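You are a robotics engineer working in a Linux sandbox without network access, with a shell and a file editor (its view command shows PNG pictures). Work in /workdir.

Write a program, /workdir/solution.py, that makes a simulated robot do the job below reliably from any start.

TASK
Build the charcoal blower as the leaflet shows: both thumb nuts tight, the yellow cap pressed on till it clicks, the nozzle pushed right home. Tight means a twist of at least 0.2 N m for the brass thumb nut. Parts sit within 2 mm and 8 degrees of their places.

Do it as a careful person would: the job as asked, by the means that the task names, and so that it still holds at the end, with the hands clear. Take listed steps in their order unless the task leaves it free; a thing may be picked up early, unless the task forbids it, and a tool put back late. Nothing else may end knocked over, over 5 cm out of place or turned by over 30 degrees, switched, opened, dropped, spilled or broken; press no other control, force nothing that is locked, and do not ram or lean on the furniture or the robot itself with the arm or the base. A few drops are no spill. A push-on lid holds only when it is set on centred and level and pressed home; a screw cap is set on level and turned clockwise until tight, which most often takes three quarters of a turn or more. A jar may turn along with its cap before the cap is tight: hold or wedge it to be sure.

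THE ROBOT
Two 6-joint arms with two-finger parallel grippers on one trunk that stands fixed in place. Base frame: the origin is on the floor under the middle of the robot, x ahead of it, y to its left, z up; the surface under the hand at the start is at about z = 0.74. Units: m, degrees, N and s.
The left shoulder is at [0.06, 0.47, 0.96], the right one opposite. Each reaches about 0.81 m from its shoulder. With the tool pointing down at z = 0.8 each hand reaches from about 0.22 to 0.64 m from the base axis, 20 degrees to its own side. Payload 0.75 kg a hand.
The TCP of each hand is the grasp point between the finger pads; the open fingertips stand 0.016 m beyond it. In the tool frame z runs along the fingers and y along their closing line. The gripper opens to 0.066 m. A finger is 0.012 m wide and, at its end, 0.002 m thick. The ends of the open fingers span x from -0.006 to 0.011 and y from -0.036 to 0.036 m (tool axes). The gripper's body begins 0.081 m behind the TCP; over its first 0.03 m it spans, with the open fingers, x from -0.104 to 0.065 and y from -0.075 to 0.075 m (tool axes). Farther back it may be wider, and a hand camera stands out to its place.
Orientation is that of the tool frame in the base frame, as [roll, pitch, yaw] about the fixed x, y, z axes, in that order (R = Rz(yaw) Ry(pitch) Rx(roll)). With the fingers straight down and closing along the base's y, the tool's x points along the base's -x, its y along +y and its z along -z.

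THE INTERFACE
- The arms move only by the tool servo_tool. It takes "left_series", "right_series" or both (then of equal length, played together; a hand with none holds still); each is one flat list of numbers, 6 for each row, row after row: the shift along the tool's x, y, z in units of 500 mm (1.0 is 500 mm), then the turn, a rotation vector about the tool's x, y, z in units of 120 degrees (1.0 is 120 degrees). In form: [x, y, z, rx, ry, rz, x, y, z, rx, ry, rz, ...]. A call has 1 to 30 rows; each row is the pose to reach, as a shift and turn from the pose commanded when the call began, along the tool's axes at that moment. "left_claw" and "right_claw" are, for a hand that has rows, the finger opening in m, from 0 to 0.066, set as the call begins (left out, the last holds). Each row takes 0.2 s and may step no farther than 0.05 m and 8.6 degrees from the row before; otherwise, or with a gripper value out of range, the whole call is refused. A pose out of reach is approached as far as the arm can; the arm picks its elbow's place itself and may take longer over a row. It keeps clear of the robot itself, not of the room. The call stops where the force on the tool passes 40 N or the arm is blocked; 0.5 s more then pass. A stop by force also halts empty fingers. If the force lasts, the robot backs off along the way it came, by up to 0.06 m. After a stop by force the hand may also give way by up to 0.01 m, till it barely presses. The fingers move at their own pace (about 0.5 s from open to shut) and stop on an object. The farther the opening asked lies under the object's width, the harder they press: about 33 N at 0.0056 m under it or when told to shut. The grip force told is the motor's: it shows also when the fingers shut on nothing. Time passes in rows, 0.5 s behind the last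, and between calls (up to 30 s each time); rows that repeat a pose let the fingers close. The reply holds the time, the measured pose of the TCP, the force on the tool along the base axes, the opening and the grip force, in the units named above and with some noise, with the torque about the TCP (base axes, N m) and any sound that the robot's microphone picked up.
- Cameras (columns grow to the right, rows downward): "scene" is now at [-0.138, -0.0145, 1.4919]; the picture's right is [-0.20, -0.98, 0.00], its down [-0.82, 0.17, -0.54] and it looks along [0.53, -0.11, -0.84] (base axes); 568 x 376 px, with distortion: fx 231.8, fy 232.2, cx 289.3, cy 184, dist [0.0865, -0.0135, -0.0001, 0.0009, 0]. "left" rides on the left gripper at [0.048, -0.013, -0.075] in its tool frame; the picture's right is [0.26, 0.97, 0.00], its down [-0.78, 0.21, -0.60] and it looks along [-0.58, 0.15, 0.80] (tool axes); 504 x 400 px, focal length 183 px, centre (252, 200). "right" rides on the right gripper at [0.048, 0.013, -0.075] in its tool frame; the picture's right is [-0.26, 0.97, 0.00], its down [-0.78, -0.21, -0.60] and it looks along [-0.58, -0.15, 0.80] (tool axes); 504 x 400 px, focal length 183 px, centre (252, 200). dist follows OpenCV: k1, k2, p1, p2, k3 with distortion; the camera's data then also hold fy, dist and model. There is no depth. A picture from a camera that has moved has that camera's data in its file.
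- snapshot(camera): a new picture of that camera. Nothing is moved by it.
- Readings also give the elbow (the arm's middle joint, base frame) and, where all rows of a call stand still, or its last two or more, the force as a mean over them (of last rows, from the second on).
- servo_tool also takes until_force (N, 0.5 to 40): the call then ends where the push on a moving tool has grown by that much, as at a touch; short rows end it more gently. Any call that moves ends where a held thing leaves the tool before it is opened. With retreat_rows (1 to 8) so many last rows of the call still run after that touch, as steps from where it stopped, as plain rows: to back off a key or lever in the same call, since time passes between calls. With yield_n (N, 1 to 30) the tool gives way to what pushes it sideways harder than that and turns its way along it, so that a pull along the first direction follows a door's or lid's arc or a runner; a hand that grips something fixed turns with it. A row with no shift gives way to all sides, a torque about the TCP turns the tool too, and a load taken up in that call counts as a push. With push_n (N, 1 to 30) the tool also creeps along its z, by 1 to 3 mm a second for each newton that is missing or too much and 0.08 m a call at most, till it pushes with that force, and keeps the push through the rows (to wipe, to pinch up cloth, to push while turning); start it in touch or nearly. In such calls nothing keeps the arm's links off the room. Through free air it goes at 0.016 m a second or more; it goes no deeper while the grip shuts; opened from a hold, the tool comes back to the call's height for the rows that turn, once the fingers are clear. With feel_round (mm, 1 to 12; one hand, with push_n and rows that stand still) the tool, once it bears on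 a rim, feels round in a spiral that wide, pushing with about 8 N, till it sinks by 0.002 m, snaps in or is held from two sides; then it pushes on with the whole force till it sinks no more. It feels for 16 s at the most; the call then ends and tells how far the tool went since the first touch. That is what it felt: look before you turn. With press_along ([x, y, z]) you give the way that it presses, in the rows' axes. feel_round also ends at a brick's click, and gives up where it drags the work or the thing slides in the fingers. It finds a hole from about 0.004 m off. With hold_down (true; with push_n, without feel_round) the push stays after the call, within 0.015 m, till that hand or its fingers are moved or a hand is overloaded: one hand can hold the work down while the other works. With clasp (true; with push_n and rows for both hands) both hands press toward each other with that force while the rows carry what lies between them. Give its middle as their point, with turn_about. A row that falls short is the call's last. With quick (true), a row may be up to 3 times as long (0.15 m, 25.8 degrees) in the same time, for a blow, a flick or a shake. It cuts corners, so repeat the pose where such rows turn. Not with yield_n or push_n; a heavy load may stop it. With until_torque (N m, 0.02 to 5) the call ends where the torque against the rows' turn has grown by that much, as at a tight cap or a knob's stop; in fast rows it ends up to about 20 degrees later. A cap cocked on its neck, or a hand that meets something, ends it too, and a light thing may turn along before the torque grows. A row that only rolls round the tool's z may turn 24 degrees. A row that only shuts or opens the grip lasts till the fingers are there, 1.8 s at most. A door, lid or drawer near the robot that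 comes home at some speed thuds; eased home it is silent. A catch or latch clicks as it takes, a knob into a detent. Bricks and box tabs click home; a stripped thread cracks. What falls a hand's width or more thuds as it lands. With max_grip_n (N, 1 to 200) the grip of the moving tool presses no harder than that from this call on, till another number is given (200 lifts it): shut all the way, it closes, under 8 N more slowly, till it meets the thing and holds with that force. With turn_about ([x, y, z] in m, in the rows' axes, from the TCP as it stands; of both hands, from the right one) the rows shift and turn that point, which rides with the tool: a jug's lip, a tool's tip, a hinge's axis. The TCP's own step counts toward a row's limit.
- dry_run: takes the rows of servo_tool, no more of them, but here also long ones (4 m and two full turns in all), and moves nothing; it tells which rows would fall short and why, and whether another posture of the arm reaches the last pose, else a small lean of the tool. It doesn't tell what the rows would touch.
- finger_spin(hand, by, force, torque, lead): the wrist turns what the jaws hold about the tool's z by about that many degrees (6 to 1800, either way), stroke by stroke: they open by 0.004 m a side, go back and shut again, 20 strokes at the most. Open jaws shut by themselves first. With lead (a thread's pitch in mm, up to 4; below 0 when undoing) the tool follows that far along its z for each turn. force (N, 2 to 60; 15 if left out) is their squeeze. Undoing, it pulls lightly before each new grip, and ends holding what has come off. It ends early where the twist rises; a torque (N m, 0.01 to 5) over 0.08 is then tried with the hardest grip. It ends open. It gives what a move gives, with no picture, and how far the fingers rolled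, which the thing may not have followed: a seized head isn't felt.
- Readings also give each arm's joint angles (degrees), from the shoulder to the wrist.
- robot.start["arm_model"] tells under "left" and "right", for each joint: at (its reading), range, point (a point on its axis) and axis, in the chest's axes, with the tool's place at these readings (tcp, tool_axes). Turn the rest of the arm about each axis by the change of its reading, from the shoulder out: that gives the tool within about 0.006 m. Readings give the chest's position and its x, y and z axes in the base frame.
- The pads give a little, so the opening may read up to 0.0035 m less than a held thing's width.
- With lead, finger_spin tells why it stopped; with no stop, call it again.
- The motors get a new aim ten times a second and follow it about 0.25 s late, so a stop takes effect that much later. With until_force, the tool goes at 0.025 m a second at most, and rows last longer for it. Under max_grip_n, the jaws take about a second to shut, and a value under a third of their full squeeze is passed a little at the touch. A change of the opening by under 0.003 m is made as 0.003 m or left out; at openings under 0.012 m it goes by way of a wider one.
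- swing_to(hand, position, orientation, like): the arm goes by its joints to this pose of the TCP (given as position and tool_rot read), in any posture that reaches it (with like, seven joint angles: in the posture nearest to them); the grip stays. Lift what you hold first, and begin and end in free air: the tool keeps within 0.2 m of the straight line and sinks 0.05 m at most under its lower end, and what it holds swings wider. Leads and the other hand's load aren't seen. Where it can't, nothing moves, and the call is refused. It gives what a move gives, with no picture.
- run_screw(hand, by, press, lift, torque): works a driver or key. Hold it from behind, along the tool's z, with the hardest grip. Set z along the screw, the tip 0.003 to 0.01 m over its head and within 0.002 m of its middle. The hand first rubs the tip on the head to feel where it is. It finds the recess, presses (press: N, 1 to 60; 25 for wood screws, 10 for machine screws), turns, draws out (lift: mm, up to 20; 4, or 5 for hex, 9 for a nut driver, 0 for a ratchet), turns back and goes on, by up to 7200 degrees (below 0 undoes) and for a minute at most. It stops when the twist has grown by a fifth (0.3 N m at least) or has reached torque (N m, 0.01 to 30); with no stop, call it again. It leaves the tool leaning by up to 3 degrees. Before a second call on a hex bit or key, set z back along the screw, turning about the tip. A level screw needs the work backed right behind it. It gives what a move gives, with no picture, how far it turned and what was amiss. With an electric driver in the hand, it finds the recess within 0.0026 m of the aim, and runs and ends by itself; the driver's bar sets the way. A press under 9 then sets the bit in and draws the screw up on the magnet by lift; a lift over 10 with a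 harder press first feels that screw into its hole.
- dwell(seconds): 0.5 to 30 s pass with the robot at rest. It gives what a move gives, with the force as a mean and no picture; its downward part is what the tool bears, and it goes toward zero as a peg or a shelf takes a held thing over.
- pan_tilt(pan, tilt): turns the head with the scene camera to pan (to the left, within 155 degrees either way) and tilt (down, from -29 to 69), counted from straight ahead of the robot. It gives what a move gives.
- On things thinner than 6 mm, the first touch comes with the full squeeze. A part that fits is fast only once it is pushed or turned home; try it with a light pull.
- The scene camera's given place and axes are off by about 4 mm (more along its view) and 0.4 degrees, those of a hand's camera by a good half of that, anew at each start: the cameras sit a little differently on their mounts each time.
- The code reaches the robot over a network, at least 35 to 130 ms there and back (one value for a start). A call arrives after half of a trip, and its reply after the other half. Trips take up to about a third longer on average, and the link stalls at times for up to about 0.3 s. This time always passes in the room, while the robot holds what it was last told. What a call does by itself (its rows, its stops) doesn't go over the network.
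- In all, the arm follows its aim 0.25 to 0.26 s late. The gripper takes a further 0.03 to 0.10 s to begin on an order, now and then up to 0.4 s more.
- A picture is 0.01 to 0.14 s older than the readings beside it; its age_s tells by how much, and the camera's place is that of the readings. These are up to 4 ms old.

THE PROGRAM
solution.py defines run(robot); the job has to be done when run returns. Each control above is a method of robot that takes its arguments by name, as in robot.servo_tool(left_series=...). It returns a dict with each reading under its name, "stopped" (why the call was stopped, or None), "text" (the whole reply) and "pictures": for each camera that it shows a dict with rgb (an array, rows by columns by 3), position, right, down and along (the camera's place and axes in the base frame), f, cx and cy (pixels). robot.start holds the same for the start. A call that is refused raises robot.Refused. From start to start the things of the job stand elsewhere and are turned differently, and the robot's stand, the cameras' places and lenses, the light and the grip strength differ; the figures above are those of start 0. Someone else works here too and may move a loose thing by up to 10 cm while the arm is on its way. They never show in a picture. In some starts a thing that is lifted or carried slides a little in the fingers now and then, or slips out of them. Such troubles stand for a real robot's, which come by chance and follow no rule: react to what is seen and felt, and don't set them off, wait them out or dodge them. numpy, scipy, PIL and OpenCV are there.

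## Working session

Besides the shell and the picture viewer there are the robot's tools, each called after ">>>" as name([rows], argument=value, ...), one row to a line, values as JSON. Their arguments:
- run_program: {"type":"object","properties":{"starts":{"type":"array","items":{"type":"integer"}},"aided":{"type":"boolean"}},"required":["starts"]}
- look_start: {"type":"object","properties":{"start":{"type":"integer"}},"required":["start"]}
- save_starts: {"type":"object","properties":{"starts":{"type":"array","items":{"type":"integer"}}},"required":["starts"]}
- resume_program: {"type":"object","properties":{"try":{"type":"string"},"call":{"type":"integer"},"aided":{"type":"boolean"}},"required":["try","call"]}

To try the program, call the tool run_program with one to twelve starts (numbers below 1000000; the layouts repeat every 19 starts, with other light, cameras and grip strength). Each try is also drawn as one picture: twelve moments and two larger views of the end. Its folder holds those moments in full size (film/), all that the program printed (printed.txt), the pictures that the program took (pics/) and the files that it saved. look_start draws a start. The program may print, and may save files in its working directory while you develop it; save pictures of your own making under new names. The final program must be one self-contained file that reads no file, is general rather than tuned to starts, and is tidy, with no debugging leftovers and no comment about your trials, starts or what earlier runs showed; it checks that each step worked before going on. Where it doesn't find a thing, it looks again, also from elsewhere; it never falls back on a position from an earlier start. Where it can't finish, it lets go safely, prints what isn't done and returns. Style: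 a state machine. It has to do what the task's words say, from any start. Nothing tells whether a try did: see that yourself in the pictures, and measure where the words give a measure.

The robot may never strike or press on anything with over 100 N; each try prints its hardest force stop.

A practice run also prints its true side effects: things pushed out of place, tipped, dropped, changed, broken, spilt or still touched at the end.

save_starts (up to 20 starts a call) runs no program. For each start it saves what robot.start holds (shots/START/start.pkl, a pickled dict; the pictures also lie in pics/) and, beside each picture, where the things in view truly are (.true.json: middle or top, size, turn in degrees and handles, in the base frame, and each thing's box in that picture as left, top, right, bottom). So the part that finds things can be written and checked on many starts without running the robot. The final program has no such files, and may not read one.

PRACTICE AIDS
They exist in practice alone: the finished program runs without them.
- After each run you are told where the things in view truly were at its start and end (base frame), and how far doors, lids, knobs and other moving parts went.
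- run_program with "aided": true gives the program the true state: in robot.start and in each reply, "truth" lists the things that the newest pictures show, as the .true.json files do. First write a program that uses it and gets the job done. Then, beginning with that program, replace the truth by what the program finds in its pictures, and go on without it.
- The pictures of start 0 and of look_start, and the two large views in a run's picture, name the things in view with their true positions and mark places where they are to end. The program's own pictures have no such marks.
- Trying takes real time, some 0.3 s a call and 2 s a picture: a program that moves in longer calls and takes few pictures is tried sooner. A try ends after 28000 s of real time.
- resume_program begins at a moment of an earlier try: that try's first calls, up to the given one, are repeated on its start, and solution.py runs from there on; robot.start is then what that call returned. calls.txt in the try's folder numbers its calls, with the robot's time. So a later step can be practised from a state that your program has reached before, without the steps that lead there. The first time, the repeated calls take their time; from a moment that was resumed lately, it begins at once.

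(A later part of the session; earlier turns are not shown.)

```bash
cd /workdir && cat src/50_sight.py
```

```text
# ---------------------------------------------------------------- seeing the parts

TABLE = 0.74
TABLE_DEPTH = (0.175, 0.80)
KIT_WIDTH = np.array([-0.53, 0.485])
FRESH = spread(np.array([15, 15, 0.2]), np.array([0.2, 0.2, 4]))
FRESHLY_TIPPED = spread(np.array([15, 15, 0.7]), np.array([2, 2, 7]))
FALLEN = spread(np.array([15, 15, 13]), np.array([12, 12, 18]))
NUDGE = spread(np.array([8, 8, 0]), np.array([0, 0, 7]))
SLIDE = spread(np.array([3, 0, 4]), np.array([0, 6, 0]))
PLAY = spread(np.array([0, 0, 3]), np.array([0, 0, 10]))


class Part(Node):
    """A part of the kit. One that has fallen or gone missing is astray: it may lie in any way."""

    def __init__(self, kind):
        super().__init__()
        self.kind, self.name, self.period, self.bar = kind, kind.name, kind.period, kind.bar
        self.shape, self.tints = kind.make_shape(), [list(TINTS).index(t) for t in kind.tints]
        corners = self.shape.corners
        self.middle = np.array([*self.shape.points[:, :2].mean(0), corners[:, 2].max() / 2])
        self.radius = float(np.linalg.norm(corners[:, :2] - self.middle[:2], axis=1).max())
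        self.surface = self.shape.surface()
        self.known, self.astray, self.match, self.hint, self.searches = False, False, None, None, 0

    @property
    def centre(self):
        return apply(self.world, self.middle)

    @property
    def lying(self):
        return self.known and self.parent is None

    @property
    def tipped(self):
        return self.lying and tilt_of(self.world) > 20

    @property
    def tilts(self):
        return (0,) + self.kind.tipped * self.astray

    def resting(self, tilt, spot, facing=0.0):
        """The part's pose when it lies tilted toward one side, counted from the table under a spot of it."""
        axes = turn("z", facing) @ turn("y", tilt) @ turn("z", -facing)
        return pose((*-(axes @ spot)[:2], -(self.shape.corners @ axes[2]).min()), axes)

    def lose(self, easing=0.03):
        """Seek the part anew, and ask a little less of its match."""
        self.known, self.astray, self.bar = False, True, max(self.bar - easing, self.kind.bar - 0.15)

    def footprint(self, place=None):
        return apply(self.world if place is None else place, self.shape.corners)[:, :2]

    def area(self, place, focal):
        """How many pixels the part would cover at this pose if nothing hid it."""
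        seen = apply(place, self.shape.corners)
        flat = seen[:, :2] / np.maximum(seen[:, 2:], 1e-3)
        low, size = flat.min(0), np.ptp(flat, axis=0)
        rays = np.c_[low + size * (np.mgrid[0:20, 0:20].reshape(2, -1).T + 0.5) / 20, np.ones(400)]
        return 1 + (~unhidden(rays * seen[:, 2].max(), [(self.shape, place, 0.0)])).mean() * size.prod() * focal ** 2


class Sight:
    """Keeps track of the parts, and of the arms' errors, by the hands' pictures."""

    def __init__(self, belief, arms):
        self.belief, self.arms = belief, arms
        self.parts = [belief.reset(Part(kind), spread(1, 1)) for kind in KIT]
        self.wood, self.width, self.oriented = {}, None, set()
        self.finger_bars = {arm: [0.82, 0.8, 0.75, 0.6] for arm in arms}

    def look(self, arm, picture):
        """Take in a picture: follow the known parts that it shows and seek those that are lost."""
        view = View(picture)
        view.camera, view.explained = arm.camera, np.zeros(view.rgb.shape[:2], bool)
        view.hands = [(fingers_shape(a.gap), a.tool) for a in self.arms]
        if self.finger_bars[arm] and arm.gap > OPEN - 0.5 * MM:
            self.find_fingers(view, arm, self.finger_bars[arm].pop(0))
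        self.read_colours(view, arm)
        for part in self.parts:
            part.match = self.follow(view, part) if part.known and self.heeds(view, part) else None
        self.discover(view)
        for part in self.parts:
            if part.astray and not part.known:
                self.rummage(view, part)
        self.mark_out()
        return view

    def heeds(self, view, part):
        """The small round parts look much alike, so a camera takes its bearings from the case first."""
        return part.period or view.camera in self.oriented

    def mark_out(self):
        """The kit is laid out round the case. What lies farther off belongs to other work."""
        if self.width is None and self.parts[0].known:
            self.width = self.parts[0].world[1, 3] + KIT_WIDTH
            for part in self.parts:
                part.known = part.known and self.width[0] < part.centre[1] < self.width[1]

    def screens(self, view, part=None):
        into = inverse(view.camera.world)
        screens = [(shape, into @ node.world, 1.2 * MM) for shape, node in view.hands]
        if part is None:
            return screens
        here = part.centre - view.camera.world[:3, 3]
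        for other in self.parts:
            there = other.centre - view.camera.world[:3, 3]
            apart = norm(np.cross(here, there)) / norm(here)
            if other.known and other is not part and apart < 1.5 * (part.radius + other.radius) + 20 * MM:
                screens.append((other.shape, into @ other.world, 0.3 * MM))
        return screens

    def find_fingers(self, view, arm, bar):
        """The fingers' edges tell how the camera sits on its mount."""
        expected = inverse(arm.camera.local)
        doubt = self.belief.doubt(arm.tool, arm.camera) + np.diag(spread(0.4, 0.1) ** 2)
        size = np.sqrt(np.diag(doubt)[:3])
        guesses = [expected @ pose(size * (x, y, z)) for x in range(-2, 3) for y in range(-2, 3) for z in range(-3, 4)]
        shape = fingers_shape(arm.gap)
        best = max((Match(view, shape, [], guess, expected, doubt, (4, 3, 2, 1.5)) for guess in guesses),
                   key=lambda match: match.support)
        if best.support > bar:
            self.belief.update(arm.tool, arm.camera, best.step, doubt, best.doubt)

    def read_colours(self, view, arm):
        """Mark where the table may show, and give each pixel the tint that is nearest to it."""
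        pixels = np.mgrid[0:view.size[1]:4, 0:view.size[0]:4][::-1].reshape(2, -1).T
        spots = self.on_table(view, pixels)
        free = unhidden(view.rays(pixels), [(s, p, 2.5 * MM) for s, p, _ in self.screens(view)])
        for axis, (low, high) in enumerate((TABLE_DEPTH, KIT_WIDTH if self.width is None else self.width)):
            free &= (spots[:, axis] > low) & (spots[:, axis] < high)
        coarse = free.reshape(-1, math.ceil(view.size[0] / 4)).astype(np.uint8)
        view.table = cv2.resize(coarse, tuple(view.size), interpolation=cv2.INTER_NEAREST) > 0
        colours = view.colours[view.table][:, :2]
        woody = colours[(np.abs(colours - self.wood.get(arm, (0.16, -0.32))) < (0.13, 0.18)).all(1)]
        if len(woody) > 8000 or arm not in self.wood:
            self.wood[arm] = np.median(woody, 0) if len(woody) else np.array([0.16, -0.32])
        own = (view.colours[..., :2] - self.wood[arm]).astype(np.float32)
        view.tints = np.argmin([(own[..., 0] - a) ** 2 + 0.4 * (own[..., 1] - b) ** 2 for a, b in TINTS.values()], 0)
        light = np.median(view.colours[view.table][:, 2]) if view.table.any() else math.inf
        view.bare = view.table & (view.tints == 0) & (view.colours[..., 2] > light - 0.6)

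    @staticmethod
    def on_table(view, pixels, height=0.0):
        camera = view.camera.world
        rays = view.rays(pixels) @ camera[:3, :3].T
        return camera[:3, 3] + rays * (TABLE + height - camera[2, 3]) / np.minimum(rays[..., 2:], -1e-6)

    def fit(self, view, part):
        """The part's best match within what is doubted of its pose, or None if too little of it shows."""
        expected = inverse(view.camera.world) @ part.world
        middle = apply(expected, part.middle)
        if middle[2] < 0.03 or norm(middle) > 0.6:
            return None
        scale, screens = view.focal / middle[2], self.screens(view, part)
        size, outline = part.radius * scale, Outline(view, part.shape, expected, screens)
        if outline.extent < max(25.0, 1.5 * size):
            return None
        depth = expected[:3, :3].T @ middle * 0.25 / size
        doubt = self.belief.doubt(part, view.camera)
        doubt += np.diag(np.r_[np.ones(3) * 0.2 / scale, np.array([0.4, 0.4, 0.15]) / size] ** 2)
        doubt[:3, :3] += np.outer(depth, depth)
        reaches = (4, 3, 2, 1.5) if size > 25 else (2.5, 2, 1.5)
        best = max((Match(view, part.shape, screens, guess, expected, doubt, reaches)
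                    for guess in [expected] + outline.likely_poses(doubt)),
                   key=lambda match: match.support - 0.003 * match.surprise ** 2)
        best.mask = silhouette(view, part.shape, best.place, screens)
        core = cv2.erode(best.mask, np.ones((3, 3))) > 0
        best.colour = np.isin(view.tints[core], part.tints).sum() / (core.sum() + 1)
        best.share = best.mask.sum() / part.area(best.place, view.focal)
        best.good = best.support > max(0.3, 0.6 - 0.4 * best.colour) and best.surprise < 6
        best.premise = part.local, self.belief.cov.copy()
        return best

    def accept(self, view, part, match):
        part.local, self.belief.cov = match.premise
        self.belief.update(part, view.camera, match.step, match.prior, match.doubt)
        view.explained |= grown(match.mask, 3)
        if part.name == "case":
            self.oriented.add(view.camera)
        return match

    def follow(self, view, part):
        """Correct a known part's pose. One that fits badly may have been nudged, have slid, or be gone."""
        match, held = self.fit(view, part), any(part.parent is arm.tool for arm in self.arms)
        if not match:
            return None
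        premise = match.premise
        if held or (match.support < 0.6 or not match.good) and match.share > 0.4:
            if held:
                self.belief.loosen(part, SLIDE, axes=inverse(part.local) @ pose(PAD))
            else:
                self.belief.jog(part, NUDGE if part.lying else PLAY)
            moved = self.fit(view, part)
            if moved.good and moved.support > (max(0.45, match.support + 0.12) if match.good else 0.45):
                match = moved
        if part.lying and match.share > 0.7:
            near = norm(match.place[:3, 3]) < 0.2
            if near and (part.period or part.astray) and part.name != "case":
                match = self.best_turn(view, part, match)
            gone = match.support < 0.35 and view.bare[match.mask > 0].mean() > 0.6
            if gone or near and match.support < part.bar - 0.07:
                part.lose()
        part.local, self.belief.cov = premise
        return self.accept(view, part, match) if match.good and part.known else None

    def best_turn(self, view, part, match):
        """From near by, tell apart the ways of lying that look much the same from afar."""
        for other in self.lay(view, part, apply(view.camera.world @ match.place, part.middle), 4, part.tilts):
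            if other.good and other.evidence > match.evidence + 0.025 * match.outline.extent:
                match = other
        return match

    def discover(self, view):
        """Give each patch of colour that no part explains to the lost part that fits it best.
        Where that isn't well enough, the patch is only noted as a place to look at."""
        for tint in sorted({part.tints[0] for part in self.parts if not part.known}):
            lost = [part for part in self.parts if not part.known and part.tints[0] == tint]
            for patch in patches(view, tint, cut_too=any(part.searches for part in lost)):
                trials = []
                for part in (part for part in lost if not part.known and self.heeds(view, part)):
                    last = part.local
                    trials += self.try_patch(view, part, patch)
                    part.local = last
                if trials:
                    (sure, _), part, match = max(trials, key=first)
                    if sure:
                        self.welcome(view, part, match)
                    elif match.support > part.bar - 0.2:
                        part.hint = view.camera.world @ match.place

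    def welcome(self, view, part, match):
        part.known, part.match, part.searches, part.hint = True, self.accept(view, part, match), 0, None

    def try_patch(self, view, part, patch):
        """The ways in which the part explains the patch, as ((sure, merit), part, match)."""
        spot = self.on_table(view, np.argwhere(patch).mean(0)[::-1], part.middle[2] / 2)
        guess = inverse(view.camera.world) @ level(*(spot - part.middle)[:2], TABLE)
        size = part.radius * view.focal / apply(guess, part.middle)[2]
        laden, trials = any(other.parent is part for other in self.parts), []
        fills = patch.sum() / part.area(guess, view.focal)
        if size < min(6.5, 0.6 * part.radius / MM) or not (0.1 if laden else 0.2) < fills < 2:
            return trials
        reach = round(3 + (0.6 if laden else 0.35) * size)
        for match in self.lay(view, part, spot, reach, part.tilts if size > 10 else (0,)):
            inner, outer = grown(match.mask, 2), grown(match.mask, 4)
            covered = (patch & inner).sum() / patch.sum()
            alone = laden or match.share > 0.75 and (view.tints[outer & ~inner] == 0).mean() > 0.4
            if alone and covered > 0.9 and match.colour > 0.5:
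                trials.append(((match.support > part.bar, match.support * covered * (1 + match.colour)), part, match))
        return trials

    def rummage(self, view, part):
        """Seek a part that may lean on another or lie on top of it."""
        last, matches = part.local, []
        others = [other.footprint() for other in self.parts if other is not part and other.world[2, 3] > TABLE / 2]
        for spot in self.hiding_places(view, part):
            part.local = level(*spot, yaw_of(last)) @ part.resting(0, part.middle)
            if min(gap_between(other, part.footprint()) for other in others) < 0.02:
                self.belief.jog(part, FALLEN, keep=0.0)
                matches += filter(None, [self.fit(view, part)])
        for match in sorted(matches, key=lambda match: -match.support * match.colour)[:4]:
            part.local = view.camera.world @ match.place
            self.belief.jog(part, FALLEN / 3, keep=0.0)
            matches += filter(None, [self.fit(view, part)])
        part.local = last
        for match in sorted(matches, key=lambda match: -match.support):
            if match.support > part.bar and self.may_lie(view, part, match):
                return self.welcome(view, part, match)

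    def hiding_places(self, view, part):
        """Spots in near view where a fallen part may be: round its last place, and at patches of its colour."""
        heights, into = (0.012, 0.04, 0.068), inverse(view.camera.world)
        spots = [(*(part.centre[:2] + (x, y)), TABLE + z)
                 for x, y, z in itertools.product((-0.04, 0, 0.04), (-0.04, 0, 0.04), heights)]
        for patch, z in itertools.product(patches(view, part.tints[0], cut_too=False), heights):
            x, y, _ = self.on_table(view, np.argwhere(patch).mean(0)[::-1], z + part.middle[2] / 2)
            if 0.2 < patch.sum() / part.area(into @ level(x, y, TABLE + z), view.focal) < 2:
                spots.append((x, y, TABLE + z))
        return [spot for spot, seen in zip(spots, apply(into, spots))
                if norm(seen) < 0.3 and (np.abs(view.project(seen) - view.centre) < view.centre - 30).all()]

    def may_lie(self, view, part, match):
        """Whether the match shows enough of the part's colour, above the table and apart from all others."""
        place = view.camera.world @ match.place
        apart = min(norm(apply(place, part.middle) - other.centre) for other in self.parts if other.known)
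        lowest = apply(place, part.shape.corners)[:, 2].min()
        return match.share > 0.6 and match.colour > 0.6 and apart > 0.012 and lowest > TABLE - 5 * MM

    def lay(self, view, part, spot, reach, tilts):
        """Set the part afresh on the table, within reach pixels of a spot and turned in the few ways
        that lay it best on edges. Yields its match for each."""
        into, screens = inverse(view.camera.world), self.screens(view)
        middle = apply(into, (*spot[:2], TABLE + part.middle[2]))
        blur = float(np.clip(round(part.radius * view.focal / middle[2] / 40), 1, 3))
        for tilt in tilts:
            rest, scored = part.resting(tilt, part.middle), []
            for yaw in range(0, 360, 10) if tilt % 180 else range(0, part.period or 1, 3 if part.period < 360 else 5):
                outline = Outline(view, part.shape, into @ level(*spot[:2], TABLE, yaw) @ rest, screens)
                score, shift = outline.best_shift(blur, reach)
                x, y, _ = self.on_table(view, view.project(middle) + shift, part.middle[2])
                scored.append((score, level(x, y, TABLE, yaw) @ rest))
            peaks = [entry for k, entry in enumerate(scored)
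                     if entry[0] >= max(scored[k - 1][0], scored[(k + 1) % len(scored)][0])]
            for _, part.local in sorted(peaks, key=first, reverse=True)[:3]:
                self.belief.jog(part, FRESHLY_TIPPED if tilt % 180 else FRESH, keep=0.0)
                if match := self.fit(view, part):
                    yield match


def grown(mask, pixels):
    return cv2.dilate(mask.astype(np.uint8), np.ones((2 * pixels + 1, 2 * pixels + 1))) > 0


def patches(view, tint, cut_too):
    """The unexplained patches of a tint on the table, the largest first; then, if asked, their pieces between edges."""
    areas = [(view.tints == tint) & view.table]
    if cut_too:
        areas.append(areas[0] & (np.max(view.edge_maps(0), 0) < 0.5))
    for area in areas:
        area = cv2.morphologyEx((area & ~view.explained).astype(np.uint8), cv2.MORPH_OPEN, np.ones((3, 3)))
        count, labels, stats, _ = cv2.connectedComponentsWithStats(area)
        for k in sorted(range(1, count), key=lambda k: -stats[k, cv2.CC_STAT_AREA]):
            patch = (labels == k) & ~view.explained
            rim = grown(patch, 3) & ~patch
            if patch.any() and view.table[rim].mean() > 0.65 and (view.tints[rim] == 0).mean() > 0.1:
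                yield patch
```

```bash
cd /workdir && cat src/60_plan.py src/70_hands.py
```

```text
# ---------------------------------------------------------------- choosing grips and places

APPROACH = 0.07
LEANS = (0, 12, 22, 30, 38, 45, 52)
RIGHTING_LEANS = range(-150, 151, 15)
ANY_WAY = range(0, 360, 15)
ROBOT_FRONT = [(0.155, y, z) for y in np.arange(-0.6, 0.6, 0.02) for z in (0.80, 0.825, 0.85, 0.872)]


def either_way(*facings):
    return [facing + half for facing in facings for half in (0, 180)]


class Handle(NamedTuple):
    """Where a part is gripped, in mm: the spot between the pads, its width, and the ways the hand may face.
    A rough one serves only to move the part on the table."""
    spot: tuple
    width: float
    facings: list
    play: float = 14
    rough: bool = False


HANDLES = {
    "case": [Handle((*polar(57.5, a), 27), 5, either_way(a + 90), 16)
             for a in (35, 55, 75, 95, 115, 168, 178, 188, 262, 275)]
    + [Handle((82.2, y, 22), 7.3, either_way(90), 14, True) for y in (-38, 38)],
    "bush": [Handle((0, 0, 5.3), 16, ANY_WAY)],
    "fan": [Handle((0, 0, 34), 22.8, ANY_WAY)],
    "plate": [Handle((*TALL_AXLE, 8.5), 14, ANY_WAY), Handle((*SHORT_AXLE, 11), 7.9, ANY_WAY, 18, True)],
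    "nut": [Handle((0, 0, 8.5), 25.4, ANY_WAY)],
    "cream gear": [Handle((0, 0, 14), 22.8, ANY_WAY)],
    "red gear": [Handle((0, 0, 14), 16.2, either_way(0, 90)),
                 Handle((0, 0, 14), 16.2, either_way(-25, 25, 65, 115), 22, True)],
    "crank": [Handle((0, 0, 4.8), 31.8, either_way(-20, 0, 20)), Handle((55.2, 0, 20), 18, ANY_WAY, 14, True)],
    "cap": [Handle((0, 0, 7), 22.2, ANY_WAY)],
    "nozzle": [Handle((38, 0, 17), 35, either_way(0), 18)]
    + [Handle((x, 0, 29), 35, either_way(-38, -20, 20, 38), 31, True) for x in (18, 40)],
}
RIGHTING_HANDLES = {**HANDLES, "cream gear": [Handle((0, 0, 4.4), 51.7, ANY_WAY)],
                    "red gear": [Handle((0, 0, 4.4), 60, ANY_WAY)]}


class Grip:
    """One way for an arm to hold a part; tool is the tool's pose in the part's frame."""

    def __init__(self, arm, part, handle, facing, lean):
        self.arm, self.part, self.facing, self.lean = arm, part, facing, lean
        self.spot, self.width = np.array(handle.spot) * MM, handle.width * MM
        self.opening, self.rough = min(OPEN, self.width + handle.play * MM), handle.rough
        self.least, self.round = max(self.width - 5 * MM, self.width / 2), handle.facings is ANY_WAY
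        self.tool = pose(self.spot, pointing_down(facing, lean)) @ pose(-PAD)

    def askew(self, place):
        """By how much the hand faces away from straight out from its shoulder."""
        return wrap(yaw_of(place) + self.facing - heading(apply(place, self.spot) - self.arm.shoulder))

    def turned(self, place, degrees):
        """The part's pose, turned about the gripped spot."""
        return place @ pose(self.spot, turn("z", degrees)) @ pose(-self.spot)


def at_height(tool, height):
    return shifted(tool, (height - tool[2, 3]) * UP)


def backed_off(tool, distance):
    return tool @ pose((0, 0, -distance))


DIRECTIONS = np.array([polar(1, a) for a in range(0, 360, 10)]).T


def gap_between(first, second):
    """The gap between the convex outlines of two sets of points on the table."""
    return float(((second @ DIRECTIONS).min(0) - (first @ DIRECTIONS).max(0)).max())


class Planner:
    PARKING = [(x, y) for x in np.arange(0.27, 0.56, 0.02) for y in np.arange(-0.44, 0.40, 0.02)]

    def __init__(self, arms, parts):
        self.arms, self.parts = arms, parts
        self.span, self.mishaps = (-0.2, 0.2), []

    def obstacles(self, left_out=None):
        """Points on the robot and on all parts that stand in the room, but for one and what is mounted on it."""
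        moving = [arm.tool for arm in self.arms] + [left_out]
        return np.vstack([ROBOT_FRONT] + [apply(part.world, part.surface) for part in self.parts
                                          if part.known and not any(link in moving for link in part.chain())])

    @staticmethod
    def clearance(tool, opening, points):
        local = apply(inverse(tool), points)
        return hand_shape(round(opening, 3)).distance(local[(np.abs(local[:, :2]) < 0.14).all(1)])

    def cost(self, grip, place, points):
        """How awkward the grip is with its part at this place; infinite if it can't be had.
        Poses that have led to a mishap count as more awkward, so that another one gets its turn."""
        tool = place @ grip.tool
        q = grip.arm.joints_for(tool)
        if not within_reach(q, np.array([5, 0.7, 2, 8, 10, 8])) or abs(grip.askew(place)) > 140:
            return math.inf
        if not within_reach(grip.arm.joints_for(backed_off(tool, APPROACH)), 1):
            return math.inf
        own = self.clearance(tool, grip.opening, apply(place, grip.part.surface))
        room = min(self.clearance(backed_off(tool, d), grip.opening, points) for d in (0, APPROACH / 2, APPROACH))
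        lowest = apply(tool, hand_shape(grip.opening).corners)[:, 2].min()
        if own < 0 or room < 1 * MM or lowest < TABLE - 1.5 * MM:
            return math.inf
        strain = (q[3] / 60) ** 2 + (q[5] / 90) ** 2 + max(0, 45 - q[2]) / 6 + max(0, q[1] - 60) / 3
        strain += max(0, abs(grip.askew(place)) - 100) / 10 + max(0, 30 - q[4]) / 6
        for arm, there in self.mishaps:
            apart = twist_between(tool, there)
            strain += 2 * (arm is grip.arm and norm(apart[:3]) < 0.08 and norm(apart[3:]) < 0.35)
        return abs(grip.lean) / 15 + 2 * grip.rough + strain + max(0, 12 - room / MM) / 2

    def grips(self, part, places, leans, rough=True):
        """The grips that can hold the part at one of the places, as (cost, grip, place), the best first."""
        points, handles, rated = self.obstacles(part), HANDLES[part.name], []
        if part.tipped:
            handles, leans = [handle._replace(rough=True) for handle in RIGHTING_HANDLES[part.name]], RIGHTING_LEANS
        if part.name == "case":
            points = np.vstack([points] + [apply(places[0] @ inverse(part.world) @ other.world, other.surface)
                                           for other in self.parts if part in other.chain()[1:]])
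        for grip in (Grip(arm, part, handle, facing, lean) for arm in self.arms for handle in handles
                     for facing in handle.facings for lean in leans if rough or not handle.rough):
            cost, place = min(((self.cost(grip, place, points), place) for place in places), key=first)
            if cost < math.inf:
                rated.append((cost, grip, place))
        return sorted(rated, key=first)

    def best_of(self, rated, place, points):
        """Of these grips, the one that also serves best at another place, with the summed cost."""
        best = math.inf, None, None
        for cost, grip, goal in rated:
            if cost < best[0]:
                best = min(best, (cost + self.cost(grip, place, points), grip, goal), key=first)
        return best

    def drawing(self, part, goal):
        """The best grip to slide the part to the goal: one on the side that leads; or None."""
        way = heading(goal[:3, 3] - part.world[:3, 3]) - yaw_of(part.world)
        rated = [(cost + abs(wrap(heading(grip.spot) - way)) / 10, grip, place)
                 for cost, grip, place in self.grips(part, [part.world], LEANS)]
        return self.best_of(rated, goal, self.obstacles(part))[1]

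    def parking(self, part, keep_free, onward=None):
        """A grip and a free place for the part, where one of the onward grips can take it; or None.
        A tipped part is set down as upright as the hand can lean, and falls the rest of the way."""
        points = self.obstacles(part)
        others = [other.footprint() for other in self.parts if other.lying and other is not part]
        across = np.vstack(others + [part.footprint()])[:, 1]
        self.span = min(self.span[0], across.min()), max(self.span[1], across.max())
        takers = {grip.arm for _, grip, _ in onward} if onward else self.arms
        firsts = {arm: (0, arm.held) for arm in self.arms if arm.held}
        for cost, grip, _ in [] if firsts else self.grips(part, [part.world], LEANS):
            firsts.setdefault((grip.arm, grip.lean), (cost, grip))
        offers = []
        for cost, grip in firsts.values():
            start = apply(part.world, grip.spot)[:2]
            for spot in self.PARKING:
                reach = min(norm(spot - arm.shoulder[:2]) for arm in takers)
                if 0.3 < reach < 0.535:
                    worth = cost + 8 * norm(spot - start) + 25 * max(0, reach - 0.49)
                    offers += [(worth + abs(askew) / 40, grip, spot, askew) for askew in (0, -40, 40, -80, 80)]
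        best = math.inf, None
        steepest, most_tilt = ((-50, 65), 72) if part.radius > 0.02 else ((-35, max(LEANS)), 100)
        for worth, grip, spot, askew in sorted(offers, key=first):
            if worth > best[0] - 0.5:
                break
            yaw = heading(spot - grip.arm.shoulder[:2]) + askew - grip.facing
            tilt = grip.lean - np.clip(grip.lean, *steepest)
            place = level(*spot, TABLE, yaw) @ part.resting(tilt, grip.spot, grip.facing)
            footprint = part.footprint(place)
            low, high = footprint.min(0), footprint.max(0)
            if low[0] < 0.24 or low[1] < self.span[0] or high[1] > self.span[1] or abs(tilt) > most_tilt:
                continue
            room = min(gap_between(footprint, other) for other in others + keep_free)
            total = worth + self.cost(grip, place, points) + max(0, 0.04 - room) * 100 if room > 0.02 else math.inf
            if total < best[0] and onward:
                total += (self.best_of(onward, place, points)[0] - onward[0][0]) / 2
            best = min(best, (total, (grip, place)), key=first)
        return best[1]

    def viewpoint(self, spot, distance, aside):
        """An arm, and a free pose from which its hand points at a spot from about this distance; or None."""
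        points, arms = self.obstacles(), sorted(self.arms, key=lambda arm: norm(arm.shoulder - spot))
        for more, arm, lean in itertools.product((0, 0.03, 0.07), arms, LEANS):
            tool = backed_off(pose(spot, pointing_down(heading(spot - arm.shoulder) + aside, lean)), distance + more)
            if within_reach(arm.joints_for(tool), 8) and self.clearance(tool, OPEN, points) > 0.025:
                return arm, tool
        return None

    def passing_height(self, arm, start, end):
        """The lowest height at which the hand, with what it holds, passes from over start to over end."""
        points, shape = self.obstacles(), None
        height = max(start[2, 3], end[2, 3])
        if arm.held:
            shape = Shape().hull(apply(arm.held.part.local, arm.held.part.shape.corners) / MM)
        while height < TABLE + 0.2:
            ends = [at_height(tool, height) for tool in (start, end)]
            count = 2 + round(norm(ends[1][:3, 3] - ends[0][:3, 3]) / 0.02 + norm(twist_between(*ends)[3:]) / 0.3)
            path = [sweep(arm.side, *ends, k / count) for k in range(1, count)]
            if all(self.clearance(tool, arm.gap, points) > 0.015
                   and not (shape and shape.distance(apply(inverse(tool), points)) < 0.015) for tool in path):
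                break
            height += 0.015
        return height

# ---------------------------------------------------------------- handling the parts

class Hands:
    """Looking, taking, carrying and putting down."""

    def __init__(self, robot):
        self.belief = Belief()
        self.rig = Rig(robot, self.belief)
        self.sight = Sight(self.belief, self.rig.arms)
        self.parts = self.sight.parts
        self.planner = Planner(self.rig.arms, self.parts)

    def look(self, arm):
        self.sight.look(arm, self.rig.call("snapshot", camera=arm.side)["pictures"][arm.side])

    def look_at(self, part, place, aside):
        """Look from near by at a place where the part may be."""
        spot = (*apply(place, part.middle)[:2], TABLE + part.middle[2])
        if view := self.planner.viewpoint(np.array(spot), 0.1 + part.middle[2], aside):
            self.travel(*view, claw=OPEN)
            self.look(view[0])

    @staticmethod
    def over_table(arm, inward, reach, height, lean=0.0):
        bearing = -math.copysign(inward, arm.shoulder[1])
        return pose((*(arm.shoulder[:2] + polar(reach, bearing)), TABLE + height), pointing_down(bearing, lean))

    def home(self, arm):
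        return self.over_table(arm, 0, 0.28, 0.22)

    def rest(self, arm):
        if norm(arm.pose[:3, 3] - self.home(arm)[:3, 3]) > 0.05:
            self.travel(arm, self.home(arm), claw=OPEN, alone=False)
            arm.anchor()

    def travel(self, arm, target, claw=None, alone=True):
        """Rise, pass over the parts, and come down to the target."""
        if alone:
            self.rest(self.rig.other(arm))
        here = arm.pose
        height = self.planner.passing_height(arm, here, target)
        arm.go(at_height(here, height), at_height(target, height), target, pace=0.025 if arm.held else 0.045, claw=claw)

    def reach(self, grip):
        """Bring the open fingers round the part, looking again on the way down."""
        arm, part = grip.arm, grip.part
        planned = part.world

        def target():
            yaw = yaw_of(inverse(planned) @ part.world)
            return grip.turned(part.world, (0 if grip.round else wrap(yaw, part.period or 360)) - yaw) @ grip.tool

        self.travel(arm, backed_off(target(), APPROACH), claw=OPEN)
        self.belief.jog(part, spread(np.array([2, 2, 0]), np.array([0, 0, 3])))
        for distance, claw in ((0.03, grip.opening), (0.0, None)):
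            self.look(arm)
            if not part.match:
                part.known = not part.lying and part.known
                raise Setback(f"the {part.name} doesn't show where it was")
            change = twist_between(planned @ grip.tool, target())
            if norm(change[:3]) > 0.02 or norm(change[3:]) > 0.35:
                raise Setback(f"the {part.name} lies elsewhere")
            if self.planner.clearance(target(), grip.opening, self.planner.obstacles(part)) < -1 * MM:
                raise Setback(f"something lies in the way to the {part.name}")
            arm.go(backed_off(target(), distance + 3 * MM), pace=0.012, claw=claw)
            arm.settle(backed_off(target(), distance), PAD, within=1.0 * MM)
            if norm(twist_between(arm.pose, backed_off(target(), distance))[:3]) > 8 * MM:
                raise Setback(f"the hand doesn't get to the {part.name}")

    def take(self, grip):
        arm, part = grip.arm, grip.part
        self.reach(grip)
        arm.grip(0.0)
        if not grip.least < arm.gap < max(grip.width + 3 * MM, grip.rough * grip.opening):
            part.known = False
            raise Setback(f"the fingers missed the {part.name}")
        arm.held = grip
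        self.belief.attach(part, arm.tool)
        part.local = shifted(part.local, (0, -apply(part.local, grip.spot)[1], 0))
        self.belief.loosen(part, spread(np.array([1.0, 1.0, 0.4]), np.array([1.0, 1.0, 12 if grip.rough else 3])))

    @staticmethod
    def lift(arm):
        arm.go(shifted(arm.pose, 0.015 * UP), pace=0.008)

    @staticmethod
    def tool_for(arm, place):
        """The tool's pose that brings the held part to this place."""
        return place @ inverse(arm.held.part.local)

    def let_go(self, arm):
        """Open the fingers, leave the part on the table under them, and look where it stands."""
        grip, part, arm.held = arm.held, arm.held.part, None
        dropped = arm.gap < grip.least or tilt_of(part.world) > 20
        self.belief.attach(part, None)
        part.local = level(*part.world[:2, 3], TABLE, yaw_of(part.world))
        self.belief.reset(part, spread(np.array([5, 5, 0.2]), np.array([0.2, 0.2, 5])))
        if dropped:
            part.lose(easing=0)
        arm.grip(grip.opening)
        arm.go(backed_off(arm.pose, 0.05), pace=0.015)
        self.look(arm)

    def put_down(self, grip, place):
        arm = grip.arm
        self.travel(arm, shifted(place @ grip.tool, 0.02 * UP))
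        self.look(arm)
        if tilt_of(place) < 1:
            place = grip.turned(place, yaw_of(grip.part.world) - yaw_of(place))
        arm.go(self.tool_for(arm, shifted(place, 4 * MM * UP)), pace=0.012)
        arm.go(self.tool_for(arm, shifted(place, -1.5 * MM * UP)), pace=0.003)
        self.let_go(arm)

    def move(self, grip, place):
        self.take(grip)
        self.lift(grip.arm)
        self.put_down(grip, place)

    def draw(self, grip, place):
        """Slide a part over the table."""
        arm = grip.arm
        self.take(grip)
        start, end = arm.pose, at_height(place @ grip.tool, arm.pose[2, 3])
        with arm.in_touch():
            arm.go(*(moved_by(start, twist_between(start, end) * k / 8) for k in range(1, 9)), pace=0.015)
            for _ in range(4):
                if norm(twist_between(arm.pose, end)[:3]) > 4 * MM:
                    arm.lean_on(end)
        self.let_go(arm)
```

```bash
cd /workdir && cat src/80_job.py
```

```text
# ---------------------------------------------------------------- the job

WORK_PLACE = level(0.31, -0.01, TABLE, 6)
SHAKEN = spread(np.array([1, 1, 0]), np.array([0, 0, 1]))
HOVER, PECK, SEATED = 4 * MM, 8 * MM, 2 * MM
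TIGHT, STROKE, ROLL_PAD = 0.2, 250, np.array([1.5, 0.0, 12.0]) * MM
TOUR = ((10, 0.24, 10), (55, 0.28, 10), (55, 0.42, 15), (30, 0.42, 15), (5, 0.40, 15), (10, 0.52, 25), (35, 0.53, 25))


class Step(NamedTuple):
    """A part goes on its base, to a seat (mm and degrees). Coming along its way, it meets its pin so far (rise)
    before the seat. Some parts are then made fast, by the state named."""
    part: str
    base: str
    seat: tuple
    rise: float
    fasten: str = ""
    way: tuple = (0, 0, 1)
    leans: tuple = (0,)

    def place(self, distance=0.0):
        return level(*np.array(self.seat[:3]) * MM + distance * np.array(self.way), self.seat[3])


STEPS = (Step("bush", "case", (0, 0, 4.8, 0), 54.7 * MM),
         Step("fan", "case", (0, 0, 14.8, -90), 44.7 * MM),
         Step("plate", "case", (0, 0, 40.3, 0), 15.6 * MM),
         Step("nut", "case", (*STUDS[0], 43.8, 0), 12.1 * MM, "screw"),
         Step("nut", "case", (*STUDS[1], 43.8, 0), 12.1 * MM, "screw"),
         Step("cream gear", "plate", (*SHORT_AXLE, 6, -90), 21.7 * MM),
         Step("red gear", "plate", (*TALL_AXLE, 17.6, -90), 32.0 * MM),
         Step("crank", "red gear", (0, 0, 9.2, 0), 11.6 * MM),
         Step("cap", "plate", (*TALL_AXLE, 39.8, 0), 9.8 * MM, "press"),
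         Step("nozzle", "case", (-40, -84.8, 2, -90), 25.3 * MM, "push_home", (0, -1, 0), (12, 22, 30)))


class Job(Hands):
    """The state machine: each state is a method that gives the next state's name."""

    PATIENCE = 80

    def __init__(self, robot):
        super().__init__(robot)
        self.case, self.state = self.named("case")[0], "begin"
        self.done, self.effort, self.misses = 0, 0, 0
        self.grip, self.seat, self.fast, self.idle_twist = None, None, False, 0.1

    def run(self):
        while self.state:
            self.advance()

    def advance(self):
        self.effort += 1
        state = self.state if self.effort <= self.PATIENCE else "finish"
        try:
            self.state = getattr(self, state)()
        except Exception as trouble:
            print(f"Setback in {state}: {trouble}.")
            self.state = None if state == "finish" else "recover"

    # What the step at hand is about

    def named(self, name):
        return [part for part in self.parts if part.name == name]

    @property
    def step(self):
        return STEPS[self.done]

    @property
    def base(self):
        return self.named(self.step.base)[0]

    def wanted(self):
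        """The part for this step. Of the nuts, the left one goes first, to the left stud."""
        return max((part for part in self.named(self.step.part) if part.lying), key=lambda p: p.centre[1], default=None)

    def missing(self):
        """The lost parts that are worth a search now."""
        needed = ["case"] + [self.step.part] * (not self.wanted())
        return [part for part in self.parts if not part.known and (part.name in needed or part.searches < 2)]

    def work_zone(self):
        """The outlines that have to stay free for the case and the nozzle."""
        places, nozzle = (self.case.world, WORK_PLACE), self.named("nozzle")[0]
        final = places[0] if self.case_in_place() else WORK_PLACE
        return [np.vstack([self.case.footprint(place) for place in (places[0], final)]),
                np.vstack([nozzle.footprint(final @ STEPS[-1].place(distance)) for distance in (0, 0.05)])]

    def case_in_place(self):
        miss, leeway = twist_between(WORK_PLACE, self.case.world), 1.7 if self.done else 1.0
        return norm(miss[:2]) < 0.025 * leeway and abs(miss[5]) < math.radians(14) * leeway

    def in_the_way(self):
        spared, zone = (self.case, self.wanted() if self.case_in_place() else None), self.work_zone()
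        return [part for part in self.parts if part.lying and part not in spared
                and min(gap_between(outline, part.footprint()) for outline in zone) < 0.015]

    def blower_shows(self):
        """Whether the last picture showed the case or what the earlier steps have put on it."""
        return any(part.match for part in self.parts if self.case in part.chain() and part is not self.grip.part)

    def confirm_blower(self):
        if not self.blower_shows():
            self.case.known = False
            raise Setback("the case doesn't show where it was")

    def goal(self, distance):
        """The tool's pose with the held part so far from its seat. A level way is entered from above."""
        step, arm = self.step, self.grip.arm
        lift = max(0.0, distance - step.rise - HOVER) * (1 - step.way[2])
        place = self.base.world @ shifted(self.seat, distance * np.array(step.way) + lift * UP)
        tool = self.tool_for(arm, place)
        if not self.grip.part.period:
            tool = self.tool_for(arm, place @ level(0, 0, 0, yaw_of(place @ self.grip.tool) - yaw_of(tool)))
        return tool

    def offset(self):
        """How far the part is from its seat: along its way, and off it."""
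        offset = (inverse(self.base.world) @ self.grip.part.world)[:3, 3] - self.seat[:3, 3]
        return float(offset @ self.step.way), norm(np.cross(offset, self.step.way))

    def on_pin(self, leeway):
        distance, off = self.offset()
        return distance < self.step.rise + leeway and off < HOVER

    def leave(self, distance):
        """Let go of the held part, which now rests on its base so far from its seat."""
        step, part, arm = self.step, self.grip.part, self.grip.arm
        self.belief.attach(part, self.base)
        turned = wrap(yaw_of(part.local) - step.seat[3], part.period or 360)
        part.local = step.place(distance) @ level(0, 0, 0, turned)
        self.belief.reset(part, spread(0.3 + np.array(step.way) ** 2, np.array([1.0, 1.0, 4])))
        self.belief.loosen(self.case, SHAKEN)
        arm.held, self.fast = None, not step.fasten
        arm.grip(self.grip.opening)

    def park(self, part, onward=None):
        """Move the part to a free place; if it can't be got at, move one of its neighbours instead."""
        plan = self.planner.parking(part, self.work_zone(), onward)
        return self.move(*plan) if plan else self.make_room(part)

    def make_room(self, part):
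        around = (part.footprint()[:, None] + 0.05 * DIRECTIONS.T).reshape(-1, 2)
        gaps = [(gap_between(around, other.footprint()), other) for other in self.parts
                if other.lying and other not in (part, self.case)]
        for gap, other in sorted(gaps, key=first):
            if gap < 0.02 and (plan := self.planner.parking(other, self.work_zone() + [around])):
                return self.move(*plan)
        self.effort += self.PATIENCE // 4
        part.known = part is self.case
        raise Setback(f"the {part.name} can't be got at")

    # States: finding the parts and making room

    def begin(self):
        for arm in self.rig.arms:
            self.sight.look(arm, self.rig.robot.start["pictures"][arm.side])
        for arm in self.rig.arms:
            arm.swing(arm.aim(arm.joints_for(self.home(arm))))
        return "search"

    def take_stock(self):
        if self.done == len(STEPS):
            return "finish"
        if self.case.known and self.grip and self.grip.part.parent is self.base:
            return "check"
        if self.missing():
            return "search"
        if self.in_the_way():
            return "clear_way"
        return "fetch" if self.case_in_place() else "draw_case"

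    def search(self):
        """Look over the table, first where the missing parts were, and each time from other places."""
        missing = self.missing()
        rounds = max((part.searches for part in missing), default=0)
        if rounds >= 4:
            return "finish"
        aside, height = ((0, 0.16), (12, 0.135), (-6, 0.19), (6, 0.135))[rounds]
        for part in missing:
            for place in (part.world, part.hint):
                if not part.known and place is not None and place[2, 3] > TABLE / 2:
                    self.look_at(part, place, 5 * aside)
        last = missing[0].centre if missing else np.zeros(3)
        for arm in sorted(self.rig.arms, key=lambda arm: norm(arm.shoulder - last)):
            views = [self.over_table(arm, inward + aside, reach, height, lean) for inward, reach, lean in TOUR]
            for view in sorted(views, key=lambda view: norm(apply(view, (0, 0, height)) - last)):
                if self.done + self.effort > 2 and not self.missing():
                    return "take_stock"
                self.travel(arm, view, claw=OPEN)
                self.look(arm)
        for part in self.missing():
            part.searches += 1
            part.lose()
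        return "take_stock"

    def clear_way(self):
        self.park(min(self.in_the_way(), key=lambda part: part.centre[0]))
        return "take_stock"

    def draw_case(self):
        """Slide the case to where both hands can work on it from straight above."""
        grip = self.planner.drawing(self.case, WORK_PLACE)
        if grip:
            self.draw(grip, WORK_PLACE)
        else:
            self.make_room(self.case)
        return "take_stock"

    # States: mounting a part

    def fetch(self):
        part, step = self.wanted(), self.step
        if part.tipped:
            self.park(part)
            return "take_stock"
        seats = [self.base.world @ step.place() @ level(0, 0, 0, yaw) for yaw in range(0, 360, part.period or 15)]
        onward = self.planner.grips(part, seats, step.leans, rough=False)
        if not onward:
            return "draw_case"
        _, grip, place = self.planner.best_of(onward, part.world, self.planner.obstacles(part))
        if not grip:
            self.park(part, onward)
            return "take_stock"
        self.grip, self.seat, self.misses = grip, inverse(self.base.world) @ place, 0
        self.take(grip)
        if step.fasten and self.on_pin(-PECK / 2):
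            self.leave(self.offset()[0])
            return "check"
        self.lift(grip.arm)
        return "line_up"

    def line_up(self):
        """Hold the part just before its pin, by what the camera sees of both."""
        arm, part, rise = self.grip.arm, self.grip.part, self.step.rise
        self.travel(arm, self.goal(rise + 0.025))
        self.belief.loosen(part, spread(0.5, 1.0))
        self.look(arm)
        if not part.match:
            raise Setback(f"the {part.name} doesn't show in the fingers")
        self.confirm_blower()
        arm.go(self.goal(rise + 2 * HOVER), pace=0.008)
        for looks in range(5):
            self.look(arm)
            if looks > 1 and self.offset()[1] < 0.6 * MM:
                break
            arm.settle(self.goal(rise + HOVER), part.local[:3, 3])
        return "enter"

    def enter(self):
        """Move the part onto its pin; if it lands on the pin's end instead, line it up anew."""
        arm, step = self.grip.arm, self.step
        self.rig.heard = ""
        arm.go(self.goal(step.rise - PECK), pace=0.002)
        self.look(arm)
        if self.offset()[0] > step.rise - 3 * MM:
            arm.go(self.goal(step.rise + HOVER), pace=0.004)
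            self.belief.loosen(self.case, SHAKEN)
            self.misses += 1
            if self.misses > 2:
                raise Setback(f"the {step.part} doesn't go on")
            return "line_up"
        if step.fasten in ("screw", "press"):
            self.leave(self.offset()[0])
            return "check"
        return "slide_on"

    def slide_on(self):
        """Move the part on to its seat, a little at a time. Where it sticks, ease it and turn it to and fro."""
        arm, part, seat = self.grip.arm, self.grip.part, self.seat
        twists = [0.0] + [degrees * 12 * MM / part.radius for degrees in (8, -8, 16, -16)]
        while twists:
            distance = self.offset()[0]
            arm.go(self.goal(max(distance - PECK, -SEATED)), pace=0.003)
            if distance < PECK - SEATED or self.offset()[0] > distance - 3 * MM:
                self.look(arm)
                if self.offset()[0] < 0.75 * SEATED:
                    self.leave(0.0)
                    return "check"
                if self.offset()[0] > distance - 3 * MM:
                    self.seat = seat @ level(0, 0, 0, twists.pop(0))
                    arm.go(self.goal(self.offset()[0] + 1.5 * MM), pace=0.003)
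        if self.offset()[0] > 2 * SEATED:
            raise Setback(f"the {part.name} sticks before its seat")
        self.leave(self.offset()[0])
        return "check"

    def check(self):
        """Look at the part on its base, from up to three sides, before making it fast or going on."""
        arm, part, step = self.grip.arm, self.grip.part, self.step
        arm.go(backed_off(arm.pose, 0.05), pace=0.015)
        self.look(arm)
        for aside in (-25, 25):
            if not (part.match and self.blower_shows()):
                axes = pointing_down(heading(part.centre - arm.shoulder) + aside)
                self.travel(arm, pose(part.centre + 0.075 * UP, axes) @ pose((0.015, 0, 0)), claw=OPEN)
                self.look(arm)
        self.confirm_blower()
        distance, off = self.offset()
        if not part.match or off > 1.5 * SEATED or distance > (step.rise if step.fasten else SEATED):
            self.belief.attach(part, None)
            if not part.match:
                part.lose(easing=0)
            raise Setback(f"the {part.name} isn't in its place")
        if not self.fast or distance > SEATED:
            return step.fasten
        self.done, self.effort, self.grip = self.done + 1, 0, None
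        return "take_stock"

    # States: making a part fast

    def regrip_nut(self):
        """Wind the open hand back, centre it on the nut, and shut it."""
        arm, nut = self.grip.arm, self.grip.part

        def target():
            return pose(apply(nut.world, (0, 0, 8.2 * MM)), pointing_down(yaw_of(arm.pose))) @ pose(-ROLL_PAD)

        arm.grip(self.grip.opening)
        if norm(target()[:3, 3] - arm.pose[:3, 3]) > 0.01:
            arm.go(shifted(target(), 0.025 * UP), shifted(target(), 2 * MM * UP), pace=0.012)
        arm.anchor()
        if arm.roll(-STROKE / 2 - arm.q[5], until_torque=0.3):
            raise Setback("a finger has caught on something")
        self.belief.loosen(nut, spread(np.array([0, 0, 0.6]), 0))
        self.belief.loosen(self.case, SHAKEN)
        self.look(arm)
        arm.settle(target(), ROLL_PAD, within=1.0 * MM)
        arm.grip(0.0)
        if not self.grip.least < arm.gap < self.grip.width + 3 * MM:
            raise Setback("the fingers missed the nut")

    def screw(self):
        """Run the nut down in strokes, till the twist rises over what the wrist needs by itself."""
        arm, running = self.grip.arm, []
        for _ in range(14):
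            self.regrip_nut()
            stopped = arm.roll(STROKE, pace=10, until_torque=0.15)
            if stopped or running and arm.twist > self.idle_twist + 0.1:
                return "tighten"
            running.append(arm.twist)
            self.idle_twist = np.median(running + [0.1])
        raise Setback("the nut doesn't run down")

    def tighten(self):
        """Turn the nut on by little steps till it has borne well over the twist asked; grip anew if the pads slip."""
        arm, borne = self.grip.arm, 0.0
        for margin in (1.5, 1.5, 1.3, 1.15):
            self.regrip_nut()
            gap = arm.gap
            for _ in range(20):
                arm.roll(4, pace=2)
                twist = arm.twist - self.idle_twist
                borne = max(borne, twist)
                if twist > 1.75 * TIGHT or arm.gap < gap - 1.5 * MM:
                    break
            if borne > margin * TIGHT:
                self.fast = True
                arm.grip(self.grip.opening)
                return "check"
        return "screw"

    def clicked(self):
        return "snap" in self.rig.heard or "click" in self.rig.heard

    def press(self):
        """Press on the cap with the shut fingertips, ever harder, till it clicks."""
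        arm, cap = self.grip.arm, self.grip.part
        target = pose(apply(cap.world, (0, 0, 15 * MM)), arm.pose[:3, :3]) @ pose(-FINGERTIPS)
        arm.go(shifted(target, 0.02 * UP), claw=0.0, pace=0.012)
        arm.go(shifted(target, HOVER * UP), pace=0.008)
        arm.settle(shifted(target, SEATED * UP), FINGERTIPS, within=1.0 * MM)
        with arm.in_touch():
            for force in range(2, 30, 3):
                arm.push(target, FINGERTIPS, -force * UP)
                if self.clicked():
                    break
        if not self.clicked():
            raise Setback("the cap hasn't clicked")
        cap.local, self.fast = self.step.place(), True
        self.belief.reset(cap, spread(0.3, 1.0))
        arm.go(backed_off(arm.pose, 0.01), claw=OPEN, pace=0.008)
        return "check"

    def push_home(self):
        """Take the nozzle as it has settled, and push it up against the case."""
        arm, nozzle = self.grip.arm, self.grip.part
        self.reach(self.grip)
        arm.grip(0.0)
        if not self.grip.least < arm.gap < self.grip.width + 3 * MM:
            raise Setback("the fingers missed the nozzle")
        way = self.case.world[:3, :3] @ self.step.way
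        with arm.in_touch():
            arm.go(shifted(arm.pose, -way * (max(self.offset()[0], 0) + HOVER)), pace=0.002)
            arm.grip(self.grip.opening)
        self.belief.loosen(self.case, 2 * SHAKEN)
        self.belief.loosen(nozzle, spread(np.array([1.5, 0, 0]), 0))
        self.fast = True
        return "check"

    # States: when something has gone wrong, and at the end

    def recover(self):
        """Free the hand that moved last. What it still holds is set aside; what it has lost is sought."""
        arm = self.rig.moved
        self.planner.mishaps.append((arm, arm.pose))
        grip, mounting = arm.held, arm.held and arm.held is self.grip
        on_pin = mounting and self.on_pin(2 * HOVER)
        if not grip:
            arm.grip(arm.gap + 0.012)
            arm.go(at_height(arm.pose, min(arm.pose[2, 3] + 0.05, TABLE + 0.2)), pace=0.015)
            self.look(arm)
        elif arm.gap > grip.least and grip.part is not self.case:
            if on_pin:
                arm.go(self.goal(self.step.rise + 2 * HOVER), pace=0.004)
            plan = self.planner.parking(grip.part, self.work_zone())
            if not plan:
                return "finish"
            self.put_down(*plan)
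        elif on_pin:
            self.leave(0.0)
        else:
            self.let_go(arm)
        return "take_stock"

    def finish(self):
        """Put down what is held, take both hands clear, and tell how far the job has got."""
        for arm in sorted(self.rig.arms, key=lambda arm: arm is not self.rig.moved):
            with contextlib.suppress(Setback):
                if arm.held:
                    self.rig.moved = arm
                    self.recover()
            with contextlib.suppress(Setback):
                if arm.held:
                    self.let_go(arm)
            with contextlib.suppress(Setback):
                self.rest(arm)
        left = [step.part for step in STEPS[self.done:]]
        print(f"Not done: the {', the '.join(left)}." if left else "The blower is built.")
        return None


def run(robot):
    Job(robot).run()
```

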